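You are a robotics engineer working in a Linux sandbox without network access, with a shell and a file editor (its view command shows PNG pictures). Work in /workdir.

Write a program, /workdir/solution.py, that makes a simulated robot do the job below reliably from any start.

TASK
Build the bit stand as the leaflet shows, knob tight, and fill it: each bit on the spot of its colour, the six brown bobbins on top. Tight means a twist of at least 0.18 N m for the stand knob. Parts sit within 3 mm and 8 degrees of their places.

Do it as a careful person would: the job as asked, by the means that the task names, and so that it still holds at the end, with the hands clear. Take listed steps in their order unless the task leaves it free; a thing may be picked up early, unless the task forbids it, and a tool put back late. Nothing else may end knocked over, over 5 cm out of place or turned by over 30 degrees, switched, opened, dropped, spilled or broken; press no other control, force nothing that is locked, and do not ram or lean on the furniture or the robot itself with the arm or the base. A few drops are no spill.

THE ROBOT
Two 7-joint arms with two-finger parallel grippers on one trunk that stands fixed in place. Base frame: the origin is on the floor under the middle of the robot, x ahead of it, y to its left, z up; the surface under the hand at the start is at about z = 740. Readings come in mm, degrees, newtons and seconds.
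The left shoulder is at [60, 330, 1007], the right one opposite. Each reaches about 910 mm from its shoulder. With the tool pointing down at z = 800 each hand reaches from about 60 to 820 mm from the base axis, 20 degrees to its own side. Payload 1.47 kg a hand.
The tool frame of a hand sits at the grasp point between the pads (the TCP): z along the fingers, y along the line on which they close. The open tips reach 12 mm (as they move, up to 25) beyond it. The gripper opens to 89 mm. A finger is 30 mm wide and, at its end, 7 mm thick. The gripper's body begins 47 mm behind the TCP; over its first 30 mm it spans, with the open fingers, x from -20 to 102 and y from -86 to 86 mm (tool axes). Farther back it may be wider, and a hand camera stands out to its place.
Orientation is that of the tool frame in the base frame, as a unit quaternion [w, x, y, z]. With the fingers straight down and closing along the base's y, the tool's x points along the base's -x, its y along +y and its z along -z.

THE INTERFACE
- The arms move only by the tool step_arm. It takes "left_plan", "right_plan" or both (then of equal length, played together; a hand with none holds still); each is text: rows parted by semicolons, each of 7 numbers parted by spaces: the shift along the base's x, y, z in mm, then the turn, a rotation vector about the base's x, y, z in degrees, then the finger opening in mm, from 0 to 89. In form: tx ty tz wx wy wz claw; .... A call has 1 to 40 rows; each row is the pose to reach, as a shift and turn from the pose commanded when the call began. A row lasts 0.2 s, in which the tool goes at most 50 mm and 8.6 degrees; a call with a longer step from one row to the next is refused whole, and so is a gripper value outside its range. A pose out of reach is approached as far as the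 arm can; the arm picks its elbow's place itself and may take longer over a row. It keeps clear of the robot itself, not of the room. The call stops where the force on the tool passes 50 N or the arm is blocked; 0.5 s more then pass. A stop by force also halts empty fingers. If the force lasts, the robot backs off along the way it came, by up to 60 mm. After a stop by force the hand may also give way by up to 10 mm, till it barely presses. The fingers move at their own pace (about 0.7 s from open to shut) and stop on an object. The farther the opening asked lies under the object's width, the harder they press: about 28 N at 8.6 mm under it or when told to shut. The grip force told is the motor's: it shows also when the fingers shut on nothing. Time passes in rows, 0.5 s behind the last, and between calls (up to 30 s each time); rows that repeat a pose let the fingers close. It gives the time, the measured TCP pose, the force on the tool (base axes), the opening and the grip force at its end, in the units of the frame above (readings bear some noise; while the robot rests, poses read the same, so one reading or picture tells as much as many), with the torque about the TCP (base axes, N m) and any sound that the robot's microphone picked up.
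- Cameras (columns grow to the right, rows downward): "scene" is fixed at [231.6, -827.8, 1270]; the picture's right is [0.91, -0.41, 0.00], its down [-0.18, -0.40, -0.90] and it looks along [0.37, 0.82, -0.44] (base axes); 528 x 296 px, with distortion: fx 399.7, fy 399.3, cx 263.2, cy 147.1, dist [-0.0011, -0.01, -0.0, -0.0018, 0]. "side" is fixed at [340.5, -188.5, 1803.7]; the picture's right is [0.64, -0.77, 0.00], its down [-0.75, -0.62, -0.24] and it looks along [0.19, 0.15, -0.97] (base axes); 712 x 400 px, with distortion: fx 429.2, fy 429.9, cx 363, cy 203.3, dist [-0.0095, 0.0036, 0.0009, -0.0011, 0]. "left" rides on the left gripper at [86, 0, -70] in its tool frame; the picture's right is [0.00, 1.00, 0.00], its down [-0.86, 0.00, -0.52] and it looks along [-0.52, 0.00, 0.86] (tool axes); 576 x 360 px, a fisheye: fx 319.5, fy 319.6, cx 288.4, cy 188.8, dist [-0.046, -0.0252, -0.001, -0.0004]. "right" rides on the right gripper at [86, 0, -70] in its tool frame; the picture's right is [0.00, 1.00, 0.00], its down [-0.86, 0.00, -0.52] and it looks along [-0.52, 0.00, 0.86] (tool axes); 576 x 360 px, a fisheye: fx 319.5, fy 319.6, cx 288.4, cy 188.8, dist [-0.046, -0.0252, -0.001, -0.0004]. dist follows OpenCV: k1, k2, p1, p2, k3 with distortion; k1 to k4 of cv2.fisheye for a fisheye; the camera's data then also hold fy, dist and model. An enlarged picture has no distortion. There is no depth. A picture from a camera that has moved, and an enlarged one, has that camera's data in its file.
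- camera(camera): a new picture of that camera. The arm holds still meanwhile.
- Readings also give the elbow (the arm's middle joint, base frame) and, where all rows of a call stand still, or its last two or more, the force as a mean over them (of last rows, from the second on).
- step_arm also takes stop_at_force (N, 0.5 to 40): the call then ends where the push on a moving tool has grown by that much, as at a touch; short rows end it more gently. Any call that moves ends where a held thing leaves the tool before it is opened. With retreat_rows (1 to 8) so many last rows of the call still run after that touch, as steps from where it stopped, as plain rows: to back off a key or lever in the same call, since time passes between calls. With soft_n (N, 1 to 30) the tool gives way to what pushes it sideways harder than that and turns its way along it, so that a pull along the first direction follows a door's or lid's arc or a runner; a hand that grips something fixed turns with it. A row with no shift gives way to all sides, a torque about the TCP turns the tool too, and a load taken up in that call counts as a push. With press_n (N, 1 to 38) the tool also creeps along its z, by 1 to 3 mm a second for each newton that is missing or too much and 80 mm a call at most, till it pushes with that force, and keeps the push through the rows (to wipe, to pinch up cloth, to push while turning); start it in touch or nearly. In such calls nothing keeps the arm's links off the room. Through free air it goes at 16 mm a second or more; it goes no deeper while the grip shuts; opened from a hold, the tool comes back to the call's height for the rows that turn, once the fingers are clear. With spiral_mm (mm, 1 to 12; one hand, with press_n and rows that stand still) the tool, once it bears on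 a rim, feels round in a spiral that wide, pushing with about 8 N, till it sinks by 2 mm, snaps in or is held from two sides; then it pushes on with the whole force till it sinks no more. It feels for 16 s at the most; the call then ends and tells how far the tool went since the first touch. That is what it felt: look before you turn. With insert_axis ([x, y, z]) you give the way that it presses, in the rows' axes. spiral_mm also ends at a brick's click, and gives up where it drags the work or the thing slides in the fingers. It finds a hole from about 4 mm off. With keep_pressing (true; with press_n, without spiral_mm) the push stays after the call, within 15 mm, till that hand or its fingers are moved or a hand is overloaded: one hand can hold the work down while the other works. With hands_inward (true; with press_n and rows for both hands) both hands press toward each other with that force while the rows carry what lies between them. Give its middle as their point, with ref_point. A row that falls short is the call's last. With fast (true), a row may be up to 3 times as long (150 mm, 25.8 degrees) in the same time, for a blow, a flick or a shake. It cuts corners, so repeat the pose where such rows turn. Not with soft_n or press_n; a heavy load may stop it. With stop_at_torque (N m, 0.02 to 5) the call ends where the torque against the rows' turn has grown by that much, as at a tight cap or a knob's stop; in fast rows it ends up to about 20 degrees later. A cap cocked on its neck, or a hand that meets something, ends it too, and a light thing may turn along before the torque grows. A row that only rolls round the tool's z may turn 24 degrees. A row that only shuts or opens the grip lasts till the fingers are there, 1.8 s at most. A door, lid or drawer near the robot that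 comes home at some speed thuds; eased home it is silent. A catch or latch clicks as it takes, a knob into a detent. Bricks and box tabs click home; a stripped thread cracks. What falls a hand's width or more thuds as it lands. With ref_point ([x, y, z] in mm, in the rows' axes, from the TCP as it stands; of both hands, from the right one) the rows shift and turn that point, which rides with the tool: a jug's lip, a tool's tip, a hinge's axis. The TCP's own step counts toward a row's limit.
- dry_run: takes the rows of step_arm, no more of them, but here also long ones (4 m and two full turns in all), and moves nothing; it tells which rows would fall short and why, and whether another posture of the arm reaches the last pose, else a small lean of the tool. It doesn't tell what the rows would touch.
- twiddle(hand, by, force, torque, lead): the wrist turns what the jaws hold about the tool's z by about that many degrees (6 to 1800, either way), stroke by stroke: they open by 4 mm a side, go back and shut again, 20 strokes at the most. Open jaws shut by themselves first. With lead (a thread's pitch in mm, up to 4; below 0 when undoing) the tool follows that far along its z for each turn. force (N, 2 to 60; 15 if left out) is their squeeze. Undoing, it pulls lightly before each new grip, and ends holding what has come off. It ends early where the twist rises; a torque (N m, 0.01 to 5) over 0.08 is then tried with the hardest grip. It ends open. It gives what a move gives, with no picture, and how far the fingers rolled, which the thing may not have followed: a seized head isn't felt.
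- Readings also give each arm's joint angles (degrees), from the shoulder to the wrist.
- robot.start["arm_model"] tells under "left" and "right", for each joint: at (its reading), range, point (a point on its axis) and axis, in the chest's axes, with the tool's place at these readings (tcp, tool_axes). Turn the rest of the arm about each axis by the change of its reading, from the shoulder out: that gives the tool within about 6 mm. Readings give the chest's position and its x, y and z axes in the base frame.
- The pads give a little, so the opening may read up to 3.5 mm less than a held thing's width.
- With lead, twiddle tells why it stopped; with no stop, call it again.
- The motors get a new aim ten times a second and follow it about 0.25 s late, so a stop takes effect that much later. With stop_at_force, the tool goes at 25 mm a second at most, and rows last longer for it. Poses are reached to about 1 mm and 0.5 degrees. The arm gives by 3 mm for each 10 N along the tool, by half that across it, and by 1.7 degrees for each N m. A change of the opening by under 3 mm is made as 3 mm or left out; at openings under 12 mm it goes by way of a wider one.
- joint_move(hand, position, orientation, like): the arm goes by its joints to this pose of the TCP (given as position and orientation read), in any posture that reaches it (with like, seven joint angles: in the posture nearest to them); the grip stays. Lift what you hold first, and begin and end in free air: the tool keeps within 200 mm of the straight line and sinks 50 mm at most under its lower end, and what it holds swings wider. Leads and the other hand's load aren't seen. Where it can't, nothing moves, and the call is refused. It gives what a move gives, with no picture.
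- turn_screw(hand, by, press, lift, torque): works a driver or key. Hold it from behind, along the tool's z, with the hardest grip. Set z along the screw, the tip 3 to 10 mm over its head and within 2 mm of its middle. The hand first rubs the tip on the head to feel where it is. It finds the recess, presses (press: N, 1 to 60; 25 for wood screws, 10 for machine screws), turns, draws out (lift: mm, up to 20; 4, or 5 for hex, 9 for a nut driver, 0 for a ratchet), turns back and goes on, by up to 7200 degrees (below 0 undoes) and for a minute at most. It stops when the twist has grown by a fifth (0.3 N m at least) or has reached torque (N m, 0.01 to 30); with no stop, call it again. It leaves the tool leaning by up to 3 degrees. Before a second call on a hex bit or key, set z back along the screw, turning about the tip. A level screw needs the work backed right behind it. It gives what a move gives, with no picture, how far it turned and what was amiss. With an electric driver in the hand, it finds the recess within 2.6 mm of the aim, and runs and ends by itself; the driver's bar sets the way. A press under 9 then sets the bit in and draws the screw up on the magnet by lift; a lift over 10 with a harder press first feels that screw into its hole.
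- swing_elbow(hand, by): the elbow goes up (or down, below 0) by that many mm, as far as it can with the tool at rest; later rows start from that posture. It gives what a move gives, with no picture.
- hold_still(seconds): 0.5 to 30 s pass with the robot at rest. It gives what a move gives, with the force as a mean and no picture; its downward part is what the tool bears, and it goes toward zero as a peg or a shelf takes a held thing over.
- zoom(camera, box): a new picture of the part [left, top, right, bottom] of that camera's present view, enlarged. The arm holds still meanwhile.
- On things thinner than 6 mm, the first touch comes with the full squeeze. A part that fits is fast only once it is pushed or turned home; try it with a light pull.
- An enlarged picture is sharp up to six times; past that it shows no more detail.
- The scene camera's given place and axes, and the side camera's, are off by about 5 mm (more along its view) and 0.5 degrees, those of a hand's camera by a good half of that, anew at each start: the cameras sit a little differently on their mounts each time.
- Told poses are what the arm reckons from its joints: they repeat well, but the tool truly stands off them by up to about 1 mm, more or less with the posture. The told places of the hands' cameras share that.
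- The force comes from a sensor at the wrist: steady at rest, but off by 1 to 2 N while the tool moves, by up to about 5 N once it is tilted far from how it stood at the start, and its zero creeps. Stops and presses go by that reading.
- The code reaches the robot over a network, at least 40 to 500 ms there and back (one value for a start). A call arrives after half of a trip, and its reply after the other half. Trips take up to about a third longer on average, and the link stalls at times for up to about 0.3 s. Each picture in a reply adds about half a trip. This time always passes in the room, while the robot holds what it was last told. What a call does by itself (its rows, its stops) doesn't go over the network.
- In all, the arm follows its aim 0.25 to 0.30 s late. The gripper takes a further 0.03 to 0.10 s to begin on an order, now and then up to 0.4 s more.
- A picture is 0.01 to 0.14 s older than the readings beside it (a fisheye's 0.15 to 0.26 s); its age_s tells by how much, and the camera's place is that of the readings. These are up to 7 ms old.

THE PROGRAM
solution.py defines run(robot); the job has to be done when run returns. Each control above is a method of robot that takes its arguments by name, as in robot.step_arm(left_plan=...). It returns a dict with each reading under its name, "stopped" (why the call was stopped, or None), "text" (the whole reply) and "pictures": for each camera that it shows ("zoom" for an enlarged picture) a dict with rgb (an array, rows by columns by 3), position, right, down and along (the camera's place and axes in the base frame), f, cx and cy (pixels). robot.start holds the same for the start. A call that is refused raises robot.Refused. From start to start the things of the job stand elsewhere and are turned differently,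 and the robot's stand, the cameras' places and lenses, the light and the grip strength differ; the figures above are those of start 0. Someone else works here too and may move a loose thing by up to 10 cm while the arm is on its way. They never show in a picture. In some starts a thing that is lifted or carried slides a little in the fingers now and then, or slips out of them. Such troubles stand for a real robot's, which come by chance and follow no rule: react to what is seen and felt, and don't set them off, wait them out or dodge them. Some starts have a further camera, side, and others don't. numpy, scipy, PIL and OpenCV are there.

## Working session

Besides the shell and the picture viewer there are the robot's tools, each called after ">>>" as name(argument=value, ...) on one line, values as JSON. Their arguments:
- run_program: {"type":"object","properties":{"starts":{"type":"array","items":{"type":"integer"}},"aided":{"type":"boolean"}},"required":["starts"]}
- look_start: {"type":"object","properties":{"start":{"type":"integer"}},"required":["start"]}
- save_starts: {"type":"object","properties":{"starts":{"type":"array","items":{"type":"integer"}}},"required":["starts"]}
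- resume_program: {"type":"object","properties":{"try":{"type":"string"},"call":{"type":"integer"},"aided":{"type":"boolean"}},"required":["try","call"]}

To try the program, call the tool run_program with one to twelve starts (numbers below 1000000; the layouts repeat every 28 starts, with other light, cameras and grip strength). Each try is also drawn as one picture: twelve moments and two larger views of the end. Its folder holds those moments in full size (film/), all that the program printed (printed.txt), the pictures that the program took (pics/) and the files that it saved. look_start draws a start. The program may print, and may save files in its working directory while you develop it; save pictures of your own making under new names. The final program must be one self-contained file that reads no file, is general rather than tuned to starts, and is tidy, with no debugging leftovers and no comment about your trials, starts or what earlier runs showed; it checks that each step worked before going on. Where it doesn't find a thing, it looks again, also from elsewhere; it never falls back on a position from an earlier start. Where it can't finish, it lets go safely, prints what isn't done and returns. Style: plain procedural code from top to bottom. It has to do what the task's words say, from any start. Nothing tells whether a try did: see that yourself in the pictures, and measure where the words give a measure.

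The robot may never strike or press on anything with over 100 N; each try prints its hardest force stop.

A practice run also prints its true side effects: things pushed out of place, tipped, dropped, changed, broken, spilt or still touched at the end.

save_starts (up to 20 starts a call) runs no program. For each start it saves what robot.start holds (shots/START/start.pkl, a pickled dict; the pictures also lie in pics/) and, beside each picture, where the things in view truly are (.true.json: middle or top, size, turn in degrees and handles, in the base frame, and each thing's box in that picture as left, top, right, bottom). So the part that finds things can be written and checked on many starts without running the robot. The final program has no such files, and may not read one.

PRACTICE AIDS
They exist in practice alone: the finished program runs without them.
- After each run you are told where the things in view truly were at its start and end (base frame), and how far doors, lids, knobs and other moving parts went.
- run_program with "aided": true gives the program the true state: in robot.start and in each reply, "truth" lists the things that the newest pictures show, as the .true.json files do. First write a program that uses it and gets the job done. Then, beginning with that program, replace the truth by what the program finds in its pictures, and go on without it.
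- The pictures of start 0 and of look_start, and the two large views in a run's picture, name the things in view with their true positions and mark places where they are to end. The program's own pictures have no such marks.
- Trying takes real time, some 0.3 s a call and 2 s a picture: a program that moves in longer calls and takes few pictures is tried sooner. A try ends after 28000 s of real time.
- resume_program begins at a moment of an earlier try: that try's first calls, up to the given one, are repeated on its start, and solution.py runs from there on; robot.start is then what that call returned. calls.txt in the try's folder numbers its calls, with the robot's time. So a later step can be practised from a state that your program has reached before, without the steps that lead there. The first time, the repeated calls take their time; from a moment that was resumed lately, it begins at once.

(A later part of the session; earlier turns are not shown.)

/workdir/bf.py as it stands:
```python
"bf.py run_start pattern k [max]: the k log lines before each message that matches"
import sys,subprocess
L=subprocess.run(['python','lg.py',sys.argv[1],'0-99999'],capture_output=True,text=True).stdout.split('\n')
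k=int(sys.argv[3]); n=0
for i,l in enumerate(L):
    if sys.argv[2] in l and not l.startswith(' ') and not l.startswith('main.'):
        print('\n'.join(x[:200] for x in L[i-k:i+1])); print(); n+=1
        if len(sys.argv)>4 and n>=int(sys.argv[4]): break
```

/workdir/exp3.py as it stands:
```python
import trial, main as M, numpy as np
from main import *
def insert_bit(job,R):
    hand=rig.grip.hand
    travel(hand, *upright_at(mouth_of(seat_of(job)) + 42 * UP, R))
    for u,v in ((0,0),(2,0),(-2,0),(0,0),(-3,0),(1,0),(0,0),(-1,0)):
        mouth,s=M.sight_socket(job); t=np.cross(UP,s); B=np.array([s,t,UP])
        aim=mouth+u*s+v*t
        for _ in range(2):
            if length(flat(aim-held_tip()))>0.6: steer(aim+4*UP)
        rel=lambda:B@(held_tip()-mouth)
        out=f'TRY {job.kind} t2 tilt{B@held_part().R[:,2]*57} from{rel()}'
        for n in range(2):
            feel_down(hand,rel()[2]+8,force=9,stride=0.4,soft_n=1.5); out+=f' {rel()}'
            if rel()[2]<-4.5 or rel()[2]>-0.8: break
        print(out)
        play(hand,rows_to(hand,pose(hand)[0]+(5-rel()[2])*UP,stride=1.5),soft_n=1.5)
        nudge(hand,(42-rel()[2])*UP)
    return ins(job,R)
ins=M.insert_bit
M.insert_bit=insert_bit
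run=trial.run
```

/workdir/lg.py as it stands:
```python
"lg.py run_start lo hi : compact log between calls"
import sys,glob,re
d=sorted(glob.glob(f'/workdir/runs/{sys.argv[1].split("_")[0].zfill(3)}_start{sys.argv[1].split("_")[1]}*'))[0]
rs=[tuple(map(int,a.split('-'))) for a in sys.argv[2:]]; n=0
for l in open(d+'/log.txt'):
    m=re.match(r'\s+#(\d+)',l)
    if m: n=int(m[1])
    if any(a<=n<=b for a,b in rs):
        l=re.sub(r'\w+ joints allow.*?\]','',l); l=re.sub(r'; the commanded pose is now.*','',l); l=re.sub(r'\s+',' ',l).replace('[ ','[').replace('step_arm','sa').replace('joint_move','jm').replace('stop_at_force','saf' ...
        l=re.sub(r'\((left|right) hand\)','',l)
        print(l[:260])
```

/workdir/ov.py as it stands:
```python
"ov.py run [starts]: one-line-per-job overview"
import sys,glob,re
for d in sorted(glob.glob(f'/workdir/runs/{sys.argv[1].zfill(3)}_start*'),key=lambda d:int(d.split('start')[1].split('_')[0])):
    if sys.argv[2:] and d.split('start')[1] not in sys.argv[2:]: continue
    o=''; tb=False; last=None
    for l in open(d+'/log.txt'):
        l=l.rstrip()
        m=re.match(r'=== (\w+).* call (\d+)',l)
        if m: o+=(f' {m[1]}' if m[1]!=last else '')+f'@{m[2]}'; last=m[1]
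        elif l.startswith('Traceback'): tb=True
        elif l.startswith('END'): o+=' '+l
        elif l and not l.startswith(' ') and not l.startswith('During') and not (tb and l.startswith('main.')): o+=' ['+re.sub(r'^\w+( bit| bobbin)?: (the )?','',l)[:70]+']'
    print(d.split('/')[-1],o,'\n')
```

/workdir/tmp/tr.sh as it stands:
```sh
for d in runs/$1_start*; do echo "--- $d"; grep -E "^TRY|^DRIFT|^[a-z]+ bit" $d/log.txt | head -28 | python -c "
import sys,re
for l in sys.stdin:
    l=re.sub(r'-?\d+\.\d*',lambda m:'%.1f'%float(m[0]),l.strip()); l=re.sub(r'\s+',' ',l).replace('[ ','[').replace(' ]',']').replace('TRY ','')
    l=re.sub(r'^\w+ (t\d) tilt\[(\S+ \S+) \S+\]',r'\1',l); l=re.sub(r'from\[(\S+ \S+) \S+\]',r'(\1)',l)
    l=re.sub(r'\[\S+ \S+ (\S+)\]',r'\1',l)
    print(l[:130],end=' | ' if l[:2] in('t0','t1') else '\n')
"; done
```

```bash
cd /workdir; bash tmp/tr.sh 020 | tr '\n' '|' | sed 's/--- /\n/g; s/t2 //g'; echo; python ov.py 20; grep -h "fit side_view" runs/020_start*/log.txt | awk 'NR%6==1' | cut -c1-90
```

```text
runs/020_start0|(0.0 -0.3) -6.7|(2.7 -0.0) 0.4|(-2.3 0.1) -6.9|(-0.1 -0.3) -7.2|(-3.3 -0.5) -0.2|(1.2 -0.5) 0.2|(0.4 0.3) -6.9|(-1.3 0.9) -7.6|(-0.3 0.4) -8.0|(1.7 0.1) -5.5|(-1.6 0.3) -6.8|(0.0 0.7) -7.5|(-2.7 0.5) -0.2|(0.8 -0.3) -8.2|(-0.2 -0.5) -1.7 -1.7|white bit: the stand is not where it was|(0.2 0.3) -7.7|(2.1 -0.3) -6.6|(-1.7 -0.6) -7.5|(-0.2 0.4) -7.3|(-2.7 -0.1) 0.0|(0.7 0.3) -7.1|(0.5 0.1) -7.5|(-1.3 -0.0) -8.0|
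runs/020_start12|(-0.1 -0.3) -6.1|(2.5 -0.7) 1.1|(-2.7 -0.6) -7.3|(-0.1 -0.2) -6.3|(-2.6 -0.0) -7.7|(1.4 0.1) 0.2|(-0.1 0.1) -3.2 -8.6|(-1.1 0.0) -6.2|
runs/020_start2|(0.1 0.5) -7.1|(1.5 -0.4) -0.1|(-1.7 0.0) -8.6|(-0.2 0.3) -3.9 -7.9|grey bit: the part slipped out of the fingers|grey bit: no loose grey part is in sight|(-0.5 -0.8) -8.5|(2.3 1.1) -1.8 -9.2|(-2.4 -1.1) -3.7 -8.1|(-0.6 0.1) -8.3|(-2.9 -0.1) -0.1|(0.8 0.5) -6.5|(-0.4 0.3) -8.1|(-1.0 0.1) -7.0|pink bit: the part slipped out of the fingers|
runs/020_start3|(-0.1 -0.3) -6.8|(2.0 0.5) 0.3|(-1.5 0.1) -6.7|(-0.1 0.6) -7.6|(-4.0 0.1) 0.3|(0.3 0.3) -5.6|(-0.6 0.0) -5.6|(-1.4 0.1) -8.1|(-0.2 0.2) -6.8|(1.4 -0.0) -2.7 -9.5|(-2.1 -0.3) -5.5|(-0.4 -0.2) -7.5|(-2.9 0.4) -0.6|(0.8 0.2) -8.0|blue bit: the stand is not where it was|(0.5 0.0) -6.9|(2.0 0.1) -1.7 -6.2|(-1.6 -0.1) -7.3|(0.2 -0.0) -5.7|(-3.0 0.1) -7.0|(0.4 -0.5) -6.9|(-0.4 -0.0) -5.9|(-0.5 0.1) -5.6|
runs/020_start7|(0.1 0.1) -7.2|(2.0 -0.1) -0.2|(-2.2 0.5) -7.1|(-0.5 0.2) -5.8|(-2.8 -0.2) -6.8|(1.6 0.2) -1.3 -1.4|(0.1 0.3) -3.4 -7.8|(-1.2 -0.1) -8.4|(-0.1 0.6) -3.1 -8.1|(2.7 0.6) 0.4|(-1.0 0.5) -8.4|(0.2 -0.6) -5.2|(-2.8 0.3) -7.3|(0.7 -0.4) -6.7|(0.7 0.2) -8.1|blue bit: the stand is not where it was|(-0.5 -0.1) -8.1|(2.1 -0.7) 0.2|(-2.5 0.2) -6.8|(0.2 0.1) -7.1|(-2.9 -0.2) -6.5|(1.4 0.0) -6.7|(-0.5 -0.3) -8.2|(-1.3 -0.2) -8.0|
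runs/020_start9|(-0.2 0.1) -7.5|(2.1 -0.5) -5.4|(-2.2 0.2) -3.4 -7.5|(0.4 -0.9) -7.8|(-2.8 -0.2) -0.1|(0.5 0.0) -6.2|(0.0 0.6) -7.1|(-1.5 0.1) -6.2|(-0.3 0.4) -7.7|(2.3 -0.6) -4.4 -7.3|(-1.5 -0.1) -6.5|(-0.1 0.3) -7.8|(-3.2 0.0) -5.4|(0.8 -0.5) -3.7 -7.8|yellow bit: the stand is not where it was|(-0.2 -0.3) -8.3|(1.7 -0.4) 0.2|(-2.3 0.1) -6.9|(0.3 -0.7) -7.8|(-3.3 -0.4) -0.0|(1.2 -0.0) -4.9|(-0.4 0.2) -7.8|(-0.7 0.5) -7.6|
020_start0  blue@67 [TRY blue t2 tilt[-0.87  0.54 56.99] from[ 0.   -0.26  5.55] [-0.83  0.] [TRY blue t2 tilt[-0.56  0.74 56.99] from[ 2.71 -0.03  3.93] [ 2.19 -0.] [TRY blue t2 tilt[-0.7   0.42 56.99] from[-2.27  0.07  3.7 ] [-1.67  0.] [TRY blue t2 tilt[ 0.25 -0.16 57.  ] from[-0.05 -0.31  3.88] [-0.65 -0.] [TRY blue t2 tilt[ 0.22  0.21 57.  ] from[-3.33 -0.47  4.42] [-3.47  0.] [TRY blue t2 tilt[-0.73  0.4  56.99] from[ 1.2  -0.49  3.1 ] [ 1.28 -0.] [TRY blue t2 tilt[-0.71  0.36 56.99] from[0.43 0.35 5.78] [-0.65  0.72 ] [TRY blue t2 tilt[-1.12  0.67 56.99] from[-1.3   0.94  3.6 ] [-0.98  0.] white@186@210 [TRY white t2 tilt[ 0.46 -0.23 57.  ] from[-0.29  0.42  4.77] [ 0.05  0] [TRY white t2 tilt[ 0.66 -0.22 57.  ] from[1.69 0.05 3.96] [ 0.27  0.23] [TRY white t2 tilt[ 0.94 -0.19 56.99] from[-1.65  0.29  4.27] [-1.15 -0] [TRY white t2 tilt[ 0.22 -0.16 57.  ] from[0.04 0.71 4.09] [-0.22  0.23] [TRY white t2 tilt[ 0.34 -0.1  57.  ] from[-2.71  0.48  4.87] [-2.75 -0] [TRY white t2 tilt[ 0.33 -0.18 57.  ] from[ 0.79 -0.27  7.36] [ 0.18  0] [TRY white t2 tilt[ 0.2  -0.22 57.  ] from[-0.2  -0.47  3.47] [-0.61 -0] [stand is not where it was] [TRY white t2 tilt[ 0.1  -0.05 57.  ] from[0.25 0.27 4.23] [ 0.14  0.18] [TRY white t2 tilt[ 0.06 -0.17 57.  ] from[ 2.11 -0.29  4.59] [ 0.56 -0] [TRY white t2 tilt[ 0.18 -0.07 57.  ] from[-1.69 -0.62  3.58] [-0.62  0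] [TRY white t2 tilt[-0.01 -0.16 57.  ] from[-0.24  0.37  5.34] [ 0.19 -0] [TRY white t2 tilt[ 0.06 -0.17 57.  ] from[-2.7  -0.09  3.72] [-2.68  0] [TRY white t2 tilt[ 0.13 -0.05 57.  ] from[0.73 0.29 4.02] [ 0.23  0.21] [TRY white t2 tilt[-0.06 -0.06 57.  ] from[0.49 0.07 5.03] [ 0.5   0.92] [TRY white t2 tilt[ 0.12 -0.05 57.  ] from[-1.33 -0.03  3.34] [-0.64  0] [not done: grey bit] [not done: green bit] [not done: orange bit] [not done: pink bit] [not done: purple bit] [not done: red bit] [not done: yellow bit] [not done: black bit] [not done: spacer] [not done: tier] [not done: knob] [not done: brown bobbin] [not done: brown bobbin] [not done: brown bobbin] [not done: brown bobbin] [not done: brown bobbin] [not done: brown bobbin] END calls 418 real 793 cpu 42 

020_start2  grey@67 [TRY grey t2 tilt[ 0.17  0.29 57.  ] from[0.11 0.53 4.24] [-0.92 -0.2  ] [TRY grey t2 tilt[-1.35 -0.05 56.98] from[ 1.48 -0.37  3.71] [ 1.54 -0.] [TRY grey t2 tilt[-0.19 -0.01 57.  ] from[-1.69  0.04  4.51] [-1.57  0.] [TRY grey t2 tilt[ 1.07 -0.1  56.99] from[-0.17  0.3   5.8 ] [-1.83  0.] [part slipped out of the fingers]@134 [no loose grey part is in sight]@230 [TRY grey t2 tilt[ 0.1  -0.62 57.  ] from[-0.46 -0.78  3.94] [-0.32 -0.] [TRY grey t2 tilt[-0.53 -1.07 56.99] from[2.31 1.09 3.53] [-0.11 -0.37 ] [TRY grey t2 tilt[ 0.45 -0.5  57.  ] from[-2.43 -1.14  3.84] [-0.71 -0.] [TRY grey t2 tilt[ 0.6  -0.59 56.99] from[-0.57  0.15  5.81] [ 0.06  0.] [TRY grey t2 tilt[ 0.37 -0.83 56.99] from[-2.89 -0.15  4.35] [-3.07 -0.] [TRY grey t2 tilt[-0.68 -0.78 56.99] from[0.77 0.53 3.73] [ 0.15  0.02 ] [TRY grey t2 tilt[-0.61 -0.93 56.99] from[-0.4   0.31  3.92] [-0.16 -0.] [TRY grey t2 tilt[-0.76 -0.85 56.99] from[-0.97  0.1   4.08] [ 0.12 -0.] pink@387 [part slipped out of the fingers] [dev.Cut: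 too many setbacks] END calls 409 real 773 cpu 91 

020_start3  grey@67@91 [TRY grey t2 tilt[ 0.39  0.64 57.  ] from[-0.11 -0.29  3.99] [-0.82 -0.] [TRY grey t2 tilt[ 0.77  0.21 56.99] from[2.02 0.47 4.23] [2.08 0.73 0.] [TRY grey t2 tilt[ 0.86  0.1  56.99] from[-1.54  0.12  3.8 ] [-0.87  0.] [TRY grey t2 tilt[ 0.02 -0.07 57.  ] from[-0.1   0.57  3.38] [-0.04  0.] [TRY grey t2 tilt[ 0.02  0.06 57.  ] from[-3.96  0.13  4.24] [-3.91  0.] [TRY grey t2 tilt[ 0.15  0.04 57.  ] from[0.35 0.34 3.67] [-0.23  0.1  ] [TRY grey t2 tilt[ 0.49  0.08 57.  ] from[-0.58  0.01  7.08] [-1.1   0.] [TRY grey t2 tilt[ 0.33  0.22 57.  ] from[-1.35  0.15  4.21] [-1.05  0.] blue@216@240 [TRY blue t2 tilt[-0.13 -0.03 57.  ] from[-0.22  0.21  6.01] [-1.24  0.] [TRY blue t2 tilt[ 0.29  0.03 57.  ] from[ 1.45 -0.01  3.52] [ 0.16  0.] [TRY blue t2 tilt[ 0.55 -0.01 57.  ] from[-2.09 -0.27  3.72] [-1.34  0.] [TRY blue t2 tilt[-0.63 -0.2  57.  ] from[-0.41 -0.18  6.96] [-0.78  0.] [TRY blue t2 tilt[-0.28 -0.18 57.  ] from[-2.92  0.43  4.19] [-3.6   0.] [TRY blue t2 tilt[ 1.33  1.23 56.97] from[0.85 0.16 5.57] [ 0.63  0.2  ] [stand is not where it was] [TRY blue t2 tilt[-0.39  0.21 57.  ] from[0.49 0.04 4.01] [-1.09  0.11 ] [TRY blue t2 tilt[-0.22  0.28 57.  ] from[1.98 0.14 3.7 ] [ 1.23 -0.18 ] [TRY blue t2 tilt[ 0.82 -0.03 56.99] from[-1.62 -0.11  3.32] [-1.43 -0.] [TRY blue t2 tilt[ 0.02  0.06 57.  ] from[ 0.2  -0.01  5.78] [-0.65  0.] [TRY blue t2 tilt[ 0.34 -0.01 57.  ] from[-2.96  0.15  3.26] [-2.26 -0.] [TRY blue t2 tilt[ 0.35  0.39 57.  ] from[ 0.38 -0.51  3.94] [-0.87 -0.] [TRY blue t2 tilt[-0.22  0.47 57.  ] from[-0.41 -0.01  5.53] [-1.48  0.] [TRY blue t2 tilt[-1.09  0.56 56.99] from[-0.48  0.07  6.94] [-1.38 -0.] [not done: green bit] [not done: orange bit] [not done: pink bit] [not done: purple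 bit] [not done: red bit] [not done: yellow bit] [not done: black bit] [not done: white bit] [not done: spacer] [not done: tier] [not done: knob] [not done: brown bobbin] [not done: brown bobbin] [not done: brown bobbin] [not done: brown bobbin] [not done: brown bobbin] [not done: brown bobbin] END calls 434 real 788 cpu 43 

020_start7  green@67@91 [TRY green t2 tilt[-0.43 -0.05 57.  ] from[0.1  0.12 6.24] [-0.75 -0.13] [TRY green t2 tilt[-0.29 -0.08 57.  ] from[ 2.05 -0.15  3.88] [ 1.68 -0] [TRY green t2 tilt[-0.03  0.06 57.  ] from[-2.23  0.45  3.24] [-1.54 -0] [TRY green t2 tilt[ 0.36  0.05 57.  ] from[-0.53  0.19  3.09] [-0.47 -0] [TRY green t2 tilt[ 0.03  0.1  57.  ] from[-2.84 -0.19  4.14] [-2.49 -0] [TRY green t2 tilt[ 0.97 -0.11 56.99] from[1.55 0.23 4.24] [ 0.8  -0.05] [TRY green t2 tilt[-0.43  0.69 56.99] from[0.1  0.34 3.88] [-1.09 -0.15] [TRY green t2 tilt[ 0.96 -0.31 56.99] from[-1.21 -0.06  6.43] [-1.29 -0] blue@252 [TRY blue t2 tilt[ 0.32 -0.1  57.  ] from[-0.07  0.55  6.28] [-1.35  0.] [TRY blue t2 tilt[ 0.83  0.13 56.99] from[2.68 0.62 3.75] [2.1  0.25 0.] [TRY blue t2 tilt[ 0.96  0.14 56.99] from[-1.04  0.51  4.27] [-1.42  0.] [TRY blue t2 tilt[ 1.15 -0.12 56.99] from[ 0.17 -0.57  5.27] [-1.39 -0.] [TRY blue t2 tilt[ 1.16 -0.59 56.99] from[-2.82  0.29  4.38] [-2.48 -0.] [TRY blue t2 tilt[ 0.62 -0.61 56.99] from[ 0.7  -0.42  4.35] [-0.36  0.] [TRY blue t2 tilt[ 0.1  -0.33 57.  ] from[0.74 0.23 4.46] [ 0.64 -0.08 ] [stand is not where it was] [TRY blue t2 tilt[ 0.53  0.21 57.  ] from[-0.54 -0.1   5.83] [-0.76  0.] [TRY blue t2 tilt[ 0.79  0.22 56.99] from[ 2.06 -0.65  2.99] [ 2.   -0.] [TRY blue t2 tilt[ 0.48  0.28 57.  ] from[-2.55  0.19  4.34] [-2.24 -0.] [TRY blue t2 tilt[ 0.12  0.31 57.  ] from[0.16 0.11 4.6 ] [-0.77  0.17 ] [TRY blue t2 tilt[-0.19  0.33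 57.  ] from[-2.94 -0.17  3.74] [-1.92 -0.] [TRY blue t2 tilt[-0.1   1.02 56.99] from[1.35 0.   4.24] [ 0.33  0.06 ] [TRY blue t2 tilt[ 0.16  1.   56.99] from[-0.54 -0.28  3.65] [-0.39  0.] [TRY blue t2 tilt[ 0.37  0.65 57.  ] from[-1.34 -0.25  4.35] [-1.38  0.] [not done: grey bit] [not done: orange bit] [not done: pink bit] [not done: purple bit] [not done: red bit] [not done: yellow bit] [not done: black bit] [not done: white bit] [not done: spacer] [not done: tier] [not done: knob] [not done: brown bobbin] [not done: brown bobbin] [not done: brown bobbin] [not done: brown bobbin] [not done: brown bobbin] [not done: brown bobbin] END calls 460 real 882 cpu 55 

020_start9  red@67@90 [TRY red t2 tilt[ 0.19  0.75 56.99] from[-0.25  0.11  5.36] [ 0.16  0.2] [TRY red t2 tilt[-0.08  0.54 57.  ] from[ 2.15 -0.52  3.81] [ 0.48 -0.1] [TRY red t2 tilt[-0.02  0.67 57.  ] from[-2.2   0.17  4.41] [ 0.07 -0.2] [TRY red t2 tilt[-0.18  0.79 56.99] from[ 0.4  -0.86  3.96] [ 0.26 -0.0] [TRY red t2 tilt[-0.13  0.92 56.99] from[-2.82 -0.2   3.75] [-3.14 -0.5] [TRY red t2 tilt[-0.46  0.92 56.99] from[0.46 0.01 3.97] [-0.27 -0.45 -] [TRY red t2 tilt[-0.25  0.82 56.99] from[0.03 0.56 5.88] [ 0.62  0.43 -] [TRY red t2 tilt[-0.46  0.71 56.99] from[-1.5   0.13  4.45] [ 0.14 -0.4] yellow@212 [TRY yellow t2 tilt[ 0.07 -0.05 57.  ] from[-0.28  0.38  3.85] [-0.22  ] [TRY yellow t2 tilt[ 0.07  0.08 57.  ] from[ 2.27 -0.61  3.33] [-0.41 -] [TRY yellow t2 tilt[-0.08 -0.16 57.  ] from[-1.54 -0.09  4.07] [-0.86  ] [TRY yellow t2 tilt[-0.08 -0.01 57.  ] from[-0.09  0.28  5.65] [-0.2   ] [TRY yellow t2 tilt[-0.25  0.02 57.  ] from[-3.17  0.01  4.19] [-0.99  ] [TRY yellow t2 tilt[-0.68 -0.13 57.  ] from[ 0.81 -0.52  3.68] [-1.21  ] [stand is not where it was] [TRY yellow t2 tilt[ 0.06  0.15 57.  ] from[-0.25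 -0.27  5.91] [-0.26 -] [TRY yellow t2 tilt[ 0.04  0.16 57.  ] from[ 1.7  -0.36  4.28] [ 2.39 -] [TRY yellow t2 tilt[ 0.02  0.1  57.  ] from[-2.3   0.11  3.7 ] [-0.46  ] [TRY yellow t2 tilt[-0.89  0.24 56.99] from[ 0.34 -0.73  3.75] [-0.04  ] [TRY yellow t2 tilt[-0.89  0.44 56.99] from[-3.34 -0.36  3.49] [-4.05 -] [TRY yellow t2 tilt[-0.74  0.24 56.99] from[ 1.17 -0.02  3.27] [-0.05  ] [TRY yellow t2 tilt[-0.68  0.38 56.99] from[-0.36  0.24  6.46] [-0.19  ] [TRY yellow t2 tilt[-1.04  0.61 56.99] from[-0.73  0.53  4.13] [-0.12  ] [not done: grey bit] [not done: green bit] [not done: blue bit] [not done: orange bit] [not done: pink bit] [not done: purple bit] [not done: black bit] [not done: white bit] [not done: spacer] [not done: tier] [not done: knob] [not done: brown bobbin] [not done: brown bobbin] [not done: brown bobbin] [not done: brown bobbin] [not done: brown bobbin] [not done: brown bobbin] END calls 411 real 771 cpu 41 

020_start12  green@67 [TRY green t2 tilt[-0.52  0.4  57.  ] from[-0.12 -0.3   5.38] [-2.01  0] [TRY green t2 tilt[-0.25  0.35 57.  ] from[ 2.52 -0.7   3.9 ] [ 1.26 -0] [TRY green t2 tilt[ 0.06  0.41 57.  ] from[-2.67 -0.61  4.01] [-1.82 -0] [TRY green t2 tilt[-0.06  0.29 57.  ] from[-0.14 -0.16  4.77] [-1.33  0] [TRY green t2 tilt[ 2.44  0.08 56.95] from[-2.58 -0.01  5.86] [-2.57  0] [TRY green t2 tilt[ 0.14 -0.18 57.  ] from[1.37 0.11 4.03] [ 1.07 -0.3 ] [TRY green t2 tilt[-0.02 -0.22 57.  ] from[-0.15  0.1   3.68] [-1.47  0] [TRY green t2 tilt[-0.42 -0.41 57.  ] from[-1.06  0.    5.14] [-1.97  0] [not done: grey bit] [not done: blue bit] [not done: orange bit] [not done: pink bit] [not done: purple bit] [not done: red bit] [not done: yellow bit] [not done: black bit] [not done: white bit] [not done: spacer] [not done: tier] [not done: knob] [not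 done: brown bobbin] [not done: brown bobbin] [not done: brown bobbin] [not done: brown bobbin] [not done: brown bobbin] [not done: brown bobbin] END calls 187 real 367 cpu 26 

      fit side_view n[91] d[ 1.05 -0.63 -0.89] t[0. 0. 0.] s0.54
      fit side_view n[151] d[ 0.98 -0.6  -0.86] t[0. 0. 0.] s0.57
      fit side_view n[264] d[-3.94  1.31 -1.71] t[0. 0. 0.] s0.46
      fit side_view n[333] d[ 3.52 -1.97 -1.1 ] t[0. 0. 0.] s0.48
      fit side_view n[393] d[ 3.28 -1.82 -0.95] t[0. 0. 0.] s0.47
      fit side_view n[131] d[ 1.3   0.77 -1.69] t[0. 0. 0.] s0.66
      fit side_view n[101] d[-0.56 -0.02 -0.84] t[0. 0. 0.] s0.29
      fit side_view n[308] d[ 0.23  0.15 -0.27] t[0. 0. 0.] s0.74
      fit side_view n[374] d[ 0.36  0.15 -0.08] t[0. 0. 0.] s0.74
      fit side_view n[171] d[ 0.23  0.17 -0.37] t[0. 0. 0.] s0.70
      fit side_view n[285] d[ 1.39 -0.52 -0.19] t[0. 0. 0.] s0.55
      fit side_view n[350] d[ 1.48 -0.54 -0.16] t[0. 0. 0.] s0.55
      fit side_view n[410] d[ 1.41 -0.55 -0.27] t[0. 0. 0.] s0.57
      fit side_view n[195] d[ 0.59  0.27 -0.44] t[0. 0. 0.] s0.65
      fit side_view n[287] d[-0.7   0.22 -0.01] t[0. 0. 0.] s0.59
      fit side_view n[350] d[-0.79  0.23 -0.03] t[0. 0. 0.] s0.59
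      fit side_view n[413] d[-0.71  0.23  0.02] t[0. 0. 0.] s0.59
      fit side_view n[136] d[0.85 0.04 0.26] t[0. 0. 0.] s0.60
      fit side_view n[200] d[-0.06  0.01 -0.06] t[0. 0. 0.] s0.61
      fit side_view n[292] d[-0.69 -0.22 -1.09] t[0. 0. 0.] s0.56
      fit side_view n[358] d[-0.65 -0.22 -1.08] t[0. 0. 0.] s0.57
```

```bash
cd /workdir; sed -i "s/elif l and not l.startswith(' ') and/elif l and not l.startswith((' ','TRY','not done')) and/" ov.py; for s in 0 3 7 9; do python bf.py 20_$s "stand is not" 9 | grep -v "check_grip\|grip <" | cut -c1-150; done
```

```text
 fit sight_stand n[305] d[0.84 -0.7 3.19] t[0. 0. 0.9] s0.50 
 #307 sa l1 {'saf': 4} t548 p[684.9 -18.7 830.7] w11.2 g28.5 F[-0.8 -0.2 -0.9] M0.05 J[16 60 7 54 28 67 82] 
 fit sight_stand n[305, 309] d[2.83 -1.55 1.57] t[0. 0. 2.5] s0.31 
white bit: the stand is not where it was 

 fit sight_stand n[323] d[-4.24 -1.05 6.26] t[0. 0. -0.01] s0.77 
 #325 sa l1 {'saf': 4} t608 p[579.7 -90.5 841.2] w15.2 g20.1 F[0.5 0. 0. ] M0.03 J[37 34 4 100 -26 27 -133] 
 fit sight_stand n[323, 327] d[1.09 2.25 0.75] t[0. 0. 0.32] s0.25 
blue bit: the stand is not where it was 

 #346 sa l9 {'soft_n': 1.5} t661 p[577.2 -89.6 834.8] w15.1 g27.4 F[-1.7 -1.6 -1.8] M0.13 J[48 34 -7 102 -48 23 -101] 
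 #347 sa l1 t662 p[576.8 -89.1 870.4] w15.1 g28.0 F[-2.1 -1.6 -1.9] M0.15 J[46 30 -5 102 -45 27 -105] 
 fit side_view n[350] d[-0.79 0.23 -0.03] t[0. 0. 0.] s0.59 
 fit sight_stand n[349] d[1.28 -0.36 -0.08] t[0. 0. 0.2] s0.19 
blue bit: the stand is not where it was 

 fit sight_stand n[302] d[5.24 -2.04 -5.3 ] t[0. 0. -0.23] s0.50 
 #304 sa l1 {'saf': 4} t528 p[487.7 23.6 827.5] w20.8 g25.2 F[-0.5 0.1 0.5] M0.01 J[33 14 2 132 -83 17 -73] 
 fit sight_stand n[302, 306] d[3.01 0.49 0.87] t[0. 0. -0.01] s0.26 
yellow bit: the stand is not where it was 
```

```bash
cd /workdir && cat opt.json && cat solution.py && wc -l src/*.py main.py && ls runs | tail -30
```

```text
{"real":1100,"setbacks":3,"only":{"0":["white","blue"],"2":["grey","pink"],"3":["grey","blue"],"5":["black"],"7":["blue","green"],"9":["red","yellow"],"1":["blue"],"12":["green"]}}
import sys; sys.path.insert(0,"/workdir")
from exp3 import run
   107 src/a_head.py
   201 src/b_arm.py
   175 src/c_eye.py
    84 src/d_models.py
   302 src/e_scene.py
   193 src/f_survey.py
   300 src/g_plan.py
   428 src/h_act.py
   113 src/i_job.py
  1903 main.py
  3806 total
014_start7
015_start0
015_start2
016_start0
017_start0
017_start2
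017_start3
017_start5
017_start7
017_start9
018_start0
018_start1
018_start12
018_start2
018_start3
018_start5
018_start7
018_start9
019_start0
019_start12
019_start2
019_start3
019_start7
019_start9
020_start0
020_start12
020_start2
020_start3
020_start7
020_start9
```

```bash
cd /workdir && cat src/a_head.py src/b_arm.py
```

```text
"""Builds the bit stand and fills it. Lengths are in mm, angles in degrees, poses are (position, rotation matrix)."""
from types import SimpleNamespace as Record

import cv2
import numpy as np
from scipy.optimize import least_squares
from scipy.spatial.transform import Rotation

cv2.setNumThreads(1)

HANDS = ("left", "right")
UP = np.array([0.0, 0.0, 1.0])
TABLE = 740.0
CRUISE = 975.0  # height of the TCP for long moves
WRIST = 247.0  # its distance from the middle of the wrist

rig = Record()  # the robot, its latest readings and its calibration
world = Record()  # what is known about the things on the table


class Setback(Exception):
    """A step did not work out; its caller looks again and repeats it."""


class Surprise(Setback):
    """The stand, or something else in the hand's way, is not where it was thought to be."""


# ---------------------------------------------------------------- geometry

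def length(v):
    return np.linalg.norm(v, axis=-1)


def unit(v):
    v = np.asarray(v, float)
    return v / np.maximum(length(v), 1e-9)[..., None]


def turn(vector):
    return Rotation.from_rotvec(np.array(vector, float), degrees=True).as_matrix()


def turn_between(old, new):
    return Rotation.from_matrix(new @ np.swapaxes(old, -1, -2)).as_rotvec(degrees=True)


def spin(angle):
    return turn(np.multiply.outer(angle, UP))


def heading(angle):
    return spin(angle)[..., 0]


def azimuth(v):
    return np.degrees(np.arctan2(v[..., 1], v[..., 0]))


def wrap(angle, period=360.0):
    return (angle + period / 2) % period - period / 2


def flat(v):
    return np.asarray(v, float) * [1, 1, 0]


def at_height(point, z):
    return flat(point) + z * UP


def frame(z, x=(1, 0.12, 0.05)):
    """The rotation with this z axis whose x axis is nearest to x."""
    z = unit(z)
    x = unit(x - z * np.sum(z * x, -1, keepdims=True))
    return np.stack([x, np.cross(z, x), z], -1)


def ring(radius, z, centre=(0, 0), count=32):
    return radius * heading(np.arange(count) * 360 / count) + [centre[0], centre[1], z]


def solid(profile, centre=(0, 0), count=32):
    """Points on a convex turned body; the profile lists (height, radius)."""
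    return np.vstack([ring(radius, z, centre, count) for z, radius in profile])


def changed(record, **fields):
    return Record(**{**vars(record), **fields})


def placed(thing, points):
    """Points of a thing's own frame in the frame that its pose is given in."""
    return points @ thing.R.T + thing.p


def within(p, R, thing):
    """The thing with its pose given in the frame (p, R)."""
    return changed(thing, p=(thing.p - p) @ R, R=R.T @ thing.R)


def out_of(p, R, thing):
    return changed(thing, p=p + R @ thing.p, R=R @ thing.R)


def grid(*axes):
    return np.stack(np.meshgrid(*axes, indexing="ij"), -1)


# ---------------------------------------------------------------- arms

def connect(robot):
    start = robot.start
    rig.robot, rig.readings, rig.grip, rig.busy = robot, dict(start), None, None
    rig.claw = {hand: min(start[hand + "_grip_width"], 89) for hand in HANDS}
    rig.lens = {hand: start["pictures"].get(hand) or robot.camera(camera=hand)["pictures"][hand] for hand in HANDS}
    rig.offset = {hand: np.zeros(6) for hand in HANDS}
    rig.wood = {hand: np.array([0.14, -0.25]) for hand in HANDS}
    rig.arm = {}
    chest, chest_axes = np.array(start["chest position"]), np.array(start["chest axes"])
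    for hand in HANDS:
        model = start["arm_model"][hand]
        rig.arm[hand] = Record(
            at=np.array(model["at"]), range=np.array(model["range"]), points=chest + model["point"] @ chest_axes,
            axes=unit(model["axis"] @ chest_axes), tcp=chest + model["tcp"] @ chest_axes,
            tool=(model["tool_axes"] @ chest_axes).T)


def shoulder(hand):
    return rig.arm[hand].points[0]


def side_of(hand):
    return 1 if hand == "left" else -1


def other(hand):
    return "left" if hand == "right" else "right"


def pose(hand):
    w, x, y, z = rig.readings[hand + "_orientation"]
    return np.array(rig.readings[hand + "_position"], float), Rotation.from_quat([x, y, z, w]).as_matrix()


def opening(hand):
    return rig.readings[hand + "_grip_width"]


def forward(hand, joints):
    """For rows of joint angles: the tool's poses, and a point and an axis for every joint."""
    arm = rig.arm[hand]
    turns = turn(((joints - arm.at)[..., None] * arm.axes).reshape(-1, 3)).reshape(-1, 7, 3, 3)
    R, shift = np.tile(np.eye(3), (len(joints), 1, 1)), 0
    points, axes = [], []
    for i in range(7):
        points.append(R @ arm.points[i] + shift)
        axes.append(R @ arm.axes[i])
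        R = R @ turns[:, i]
        shift = points[i] - R @ arm.points[i]
    return R @ arm.tcp + shift, R @ arm.tool, np.stack(points, 1), np.stack(axes, 1)


def postures(hand, p, R):
    """Elbow-up joint angles for rows of tool poses, and how many degrees each leaves to spare (below 0: out of reach)."""
    arm = rig.arm[hand]
    p, R = np.reshape(p, (-1, 3)), np.reshape(R, (-1, 3, 3))
    joints = np.tile([0.0, 15, 0, 100, 0, 55, 0], (len(p), 1))
    joints[:, 0] = arm.axes[0, 2] * azimuth(p - WRIST * R[:, :, 2] - shoulder(hand))
    stiffness = np.array([0, 0, 0.3, 0, 0.1, 0])
    for i in range(32):
        tcp, tool, points, axes = forward(hand, joints)
        miss = np.hstack([(p - tcp) / 300, np.cross(tool[:, :, 2], R[:, :, 2])])
        swing = np.cross(tool[:, None, :, 2], np.cross(axes, tool[:, None, :, 2]))
        J = np.concatenate([np.cross(axes, tcp[:, None] - points) / 300, swing], 2)[:, :6]
        JJ = J @ J.transpose(0, 2, 1)
        pull = -np.radians(joints[:, :6]) * stiffness * (i < 24)
        wish = J @ miss[..., None] + 1e-3 * pull[..., None]
        change = np.degrees(np.linalg.solve(JJ + 1e-3 * np.eye(6), wish)[..., 0])
        joints[:, :6] += change * np.minimum(1, 20 / (np.abs(change).max(1, keepdims=True) + 1e-9))
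    tcp, tool, points, axes = forward(hand, joints)
    joints[:, 6] = np.sum(turn_between(tool, R) * axes[:, 6], 1)
    spare = np.minimum(joints - arm.range[:, 0], arm.range[:, 1] - joints).min(1)
    elbow = (points[:, 3] - shoulder(hand)) * [1, side_of(hand), 1]
    behind = np.where(elbow[:, 0] < 30, 32 - elbow[:, 1], 99)  # the elbow stays off what is behind and beside the shoulder
    across = np.minimum(length(flat(points[:, 5] - shoulder(other(hand)))) - 300, side_of(hand) * points[:, 5, 1] + 260) / 3
    spare = np.min([spare, joints[:, 3] - 27, behind, across], 0)
    missed = (length(p - tcp) > 1) | (np.sum(tool[:, :, 2] * R[:, :, 2], 1) < 0.9999)
    return joints, np.where(missed, -99, spare)


def command(name, **arguments):
    try:
        reply = getattr(rig.robot, name)(**arguments)
    except rig.robot.Refused as refusal:
        raise Setback(f"{name} was refused: {refusal}")
    rig.readings.update(reply)
    return reply


def play(hand, rows, **options):
    """Plays rows of (shift, turn) at the present opening; tells why the call stopped, if it did."""
    plan = "; ".join(" ".join(f"{v:.3f}" for v in [*row, rig.claw[hand]]) for row in rows)
    stopped = command("step_arm", **{hand + "_plan": plan}, **options)["stopped"]
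    if stopped and "left the tool" in stopped:
        raise Setback("the part slipped out of the fingers")
    return stopped


def arrive(hand, p, stopped):
    if stopped or length(pose(hand)[0] - p) > 6:
        raise Surprise(f"the {hand} hand did not get where it was sent")


def rows_to(hand, p, R=None, stride=40.0):
    p0, R0 = pose(hand)
    whole = np.r_[p - p0, np.zeros(3) if R is None else turn_between(R0, R)]
    count = int(np.clip(np.ceil(max(length(whole[:3]) / stride, length(whole[3:]) / 8)), 1, 40))
    return np.outer(np.arange(1, count + 1) / count, whole)


def glide(hand, p, R=None, **options):
    """Moves the tool along a straight line; goes on once if it falls short, as it does after a push."""
    stopped = play(hand, rows_to(hand, p, R), **options)
    if not stopped and length(pose(hand)[0] - p) > 2.5:
        stopped = play(hand, rows_to(hand, p, R), **options)
    arrive(hand, p, stopped)


def nudge(hand, shift, **options):
    glide(hand, pose(hand)[0] + shift, **options)


def feel_down(hand, depth, force=3, stride=None, **options):
    """Lowers the tool till it touches; tells how far it went."""
    before = pose(hand)[0]
    play(hand, rows_to(hand, before - depth * UP, stride=stride or max(2, depth / 12)), stop_at_force=force, **options)
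    return (before - pose(hand)[0])[2]


def set_claw(hand, width):
    rig.claw[hand] = float(np.clip(width, 0, 89))
    play(hand, np.zeros((3, 6)))


def swing(hand, goal, p=None, R=None, splits=3):
    """Goes to a posture by the joints. Where the tool would sag or stray on the way, goes by a raised halfway posture."""
    path = np.linspace(rig.readings[hand + "_joint angles"], goal, 11)
    tcps, tools = forward(hand, path)[:2]
    strays = tcps - np.linspace(tcps[0], tcps[-1], 11)
    if splits == 0 or (strays[:, 2].min() > -30 and length(strays).max() < 150):
        x, y, z, w = Rotation.from_matrix(tools[-1] if R is None else R).as_quat().tolist()
        position = (tcps[-1] if p is None else p).tolist()
        try:
            stopped = command("joint_move", hand=hand, position=position, orientation=[w, x, y, z], like=goal.tolist())["stopped"]
        except Setback:
            if splits == 0:
                raise
        else:
            if stopped:
                raise Setback(f"the {hand} arm was stopped on its way")
            return
    halfways = path[5] + np.outer(np.arange(-20, 21), [0, 0.6, 0, 0.8, 0, 0, 0])
    swing(hand, halfways[np.abs(forward(hand, halfways)[0][:, 2] - tcps[[0, -1], 2].mean() - 15).argmin()], splits=splits - 1)
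    swing(hand, goal, p, R, splits - 1)


def joint_move(hand, p, R):
    joints, spare = postures(hand, p, R)
    if spare[0] < 3:
        raise Setback(f"a pose is out of the {hand} arm's reach")
    swing(hand, joints[0], p, R)


def above(hand, p, R, share=1.0):
    """The point at this share of the way from a pose up to cruising height, which bends inward where the arm would be stretched."""
    lift = np.maximum(CRUISE - p[..., 2:], 0) * UP
    reach = p + lift - WRIST * R[..., 2] - shoulder(hand)
    return p + share * lift - share ** 2 * np.clip(length(reach) - 700, 0, 0.4 * length(lift))[..., None] * unit(flat(reach))


def climb(hand, p, R, shares, **options):
    """Follows the way up from a pose, or down to it."""
    points = np.array([above(hand, p, R, share) for share in shares])
    arrive(hand, points[-1], play(hand, np.c_[points - pose(hand)[0], 0 * points], **options))


def rise(hand):
    if pose(hand)[0][2] < CRUISE - 15:
        climb(hand, *pose(hand), np.linspace(0, 1, 7)[1:])


def park(hand):
    """Takes the hand to its side of the table, from where its camera overlooks the stand."""
    p, inward = np.array([450, 495 * side_of(hand), 1015]), unit([0.3, -side_of(hand), 0])
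    if length(pose(hand)[0] - p) > 20:
        rise(hand)
        joint_move(hand, p, frame(0.5 * inward - UP, -inward))


def travel(hand, p, R):
    """Goes up, over and carefully down to a pose, with the other arm out of the way unless it is at work."""
    if rig.busy != other(hand):
        park(other(hand))
    rise(hand)
    joint_move(hand, above(hand, p, R), R)
    if p[2] < CRUISE - 1:
        climb(hand, p, R, np.linspace(1, 0, 7)[1:], stop_at_force=5)
```

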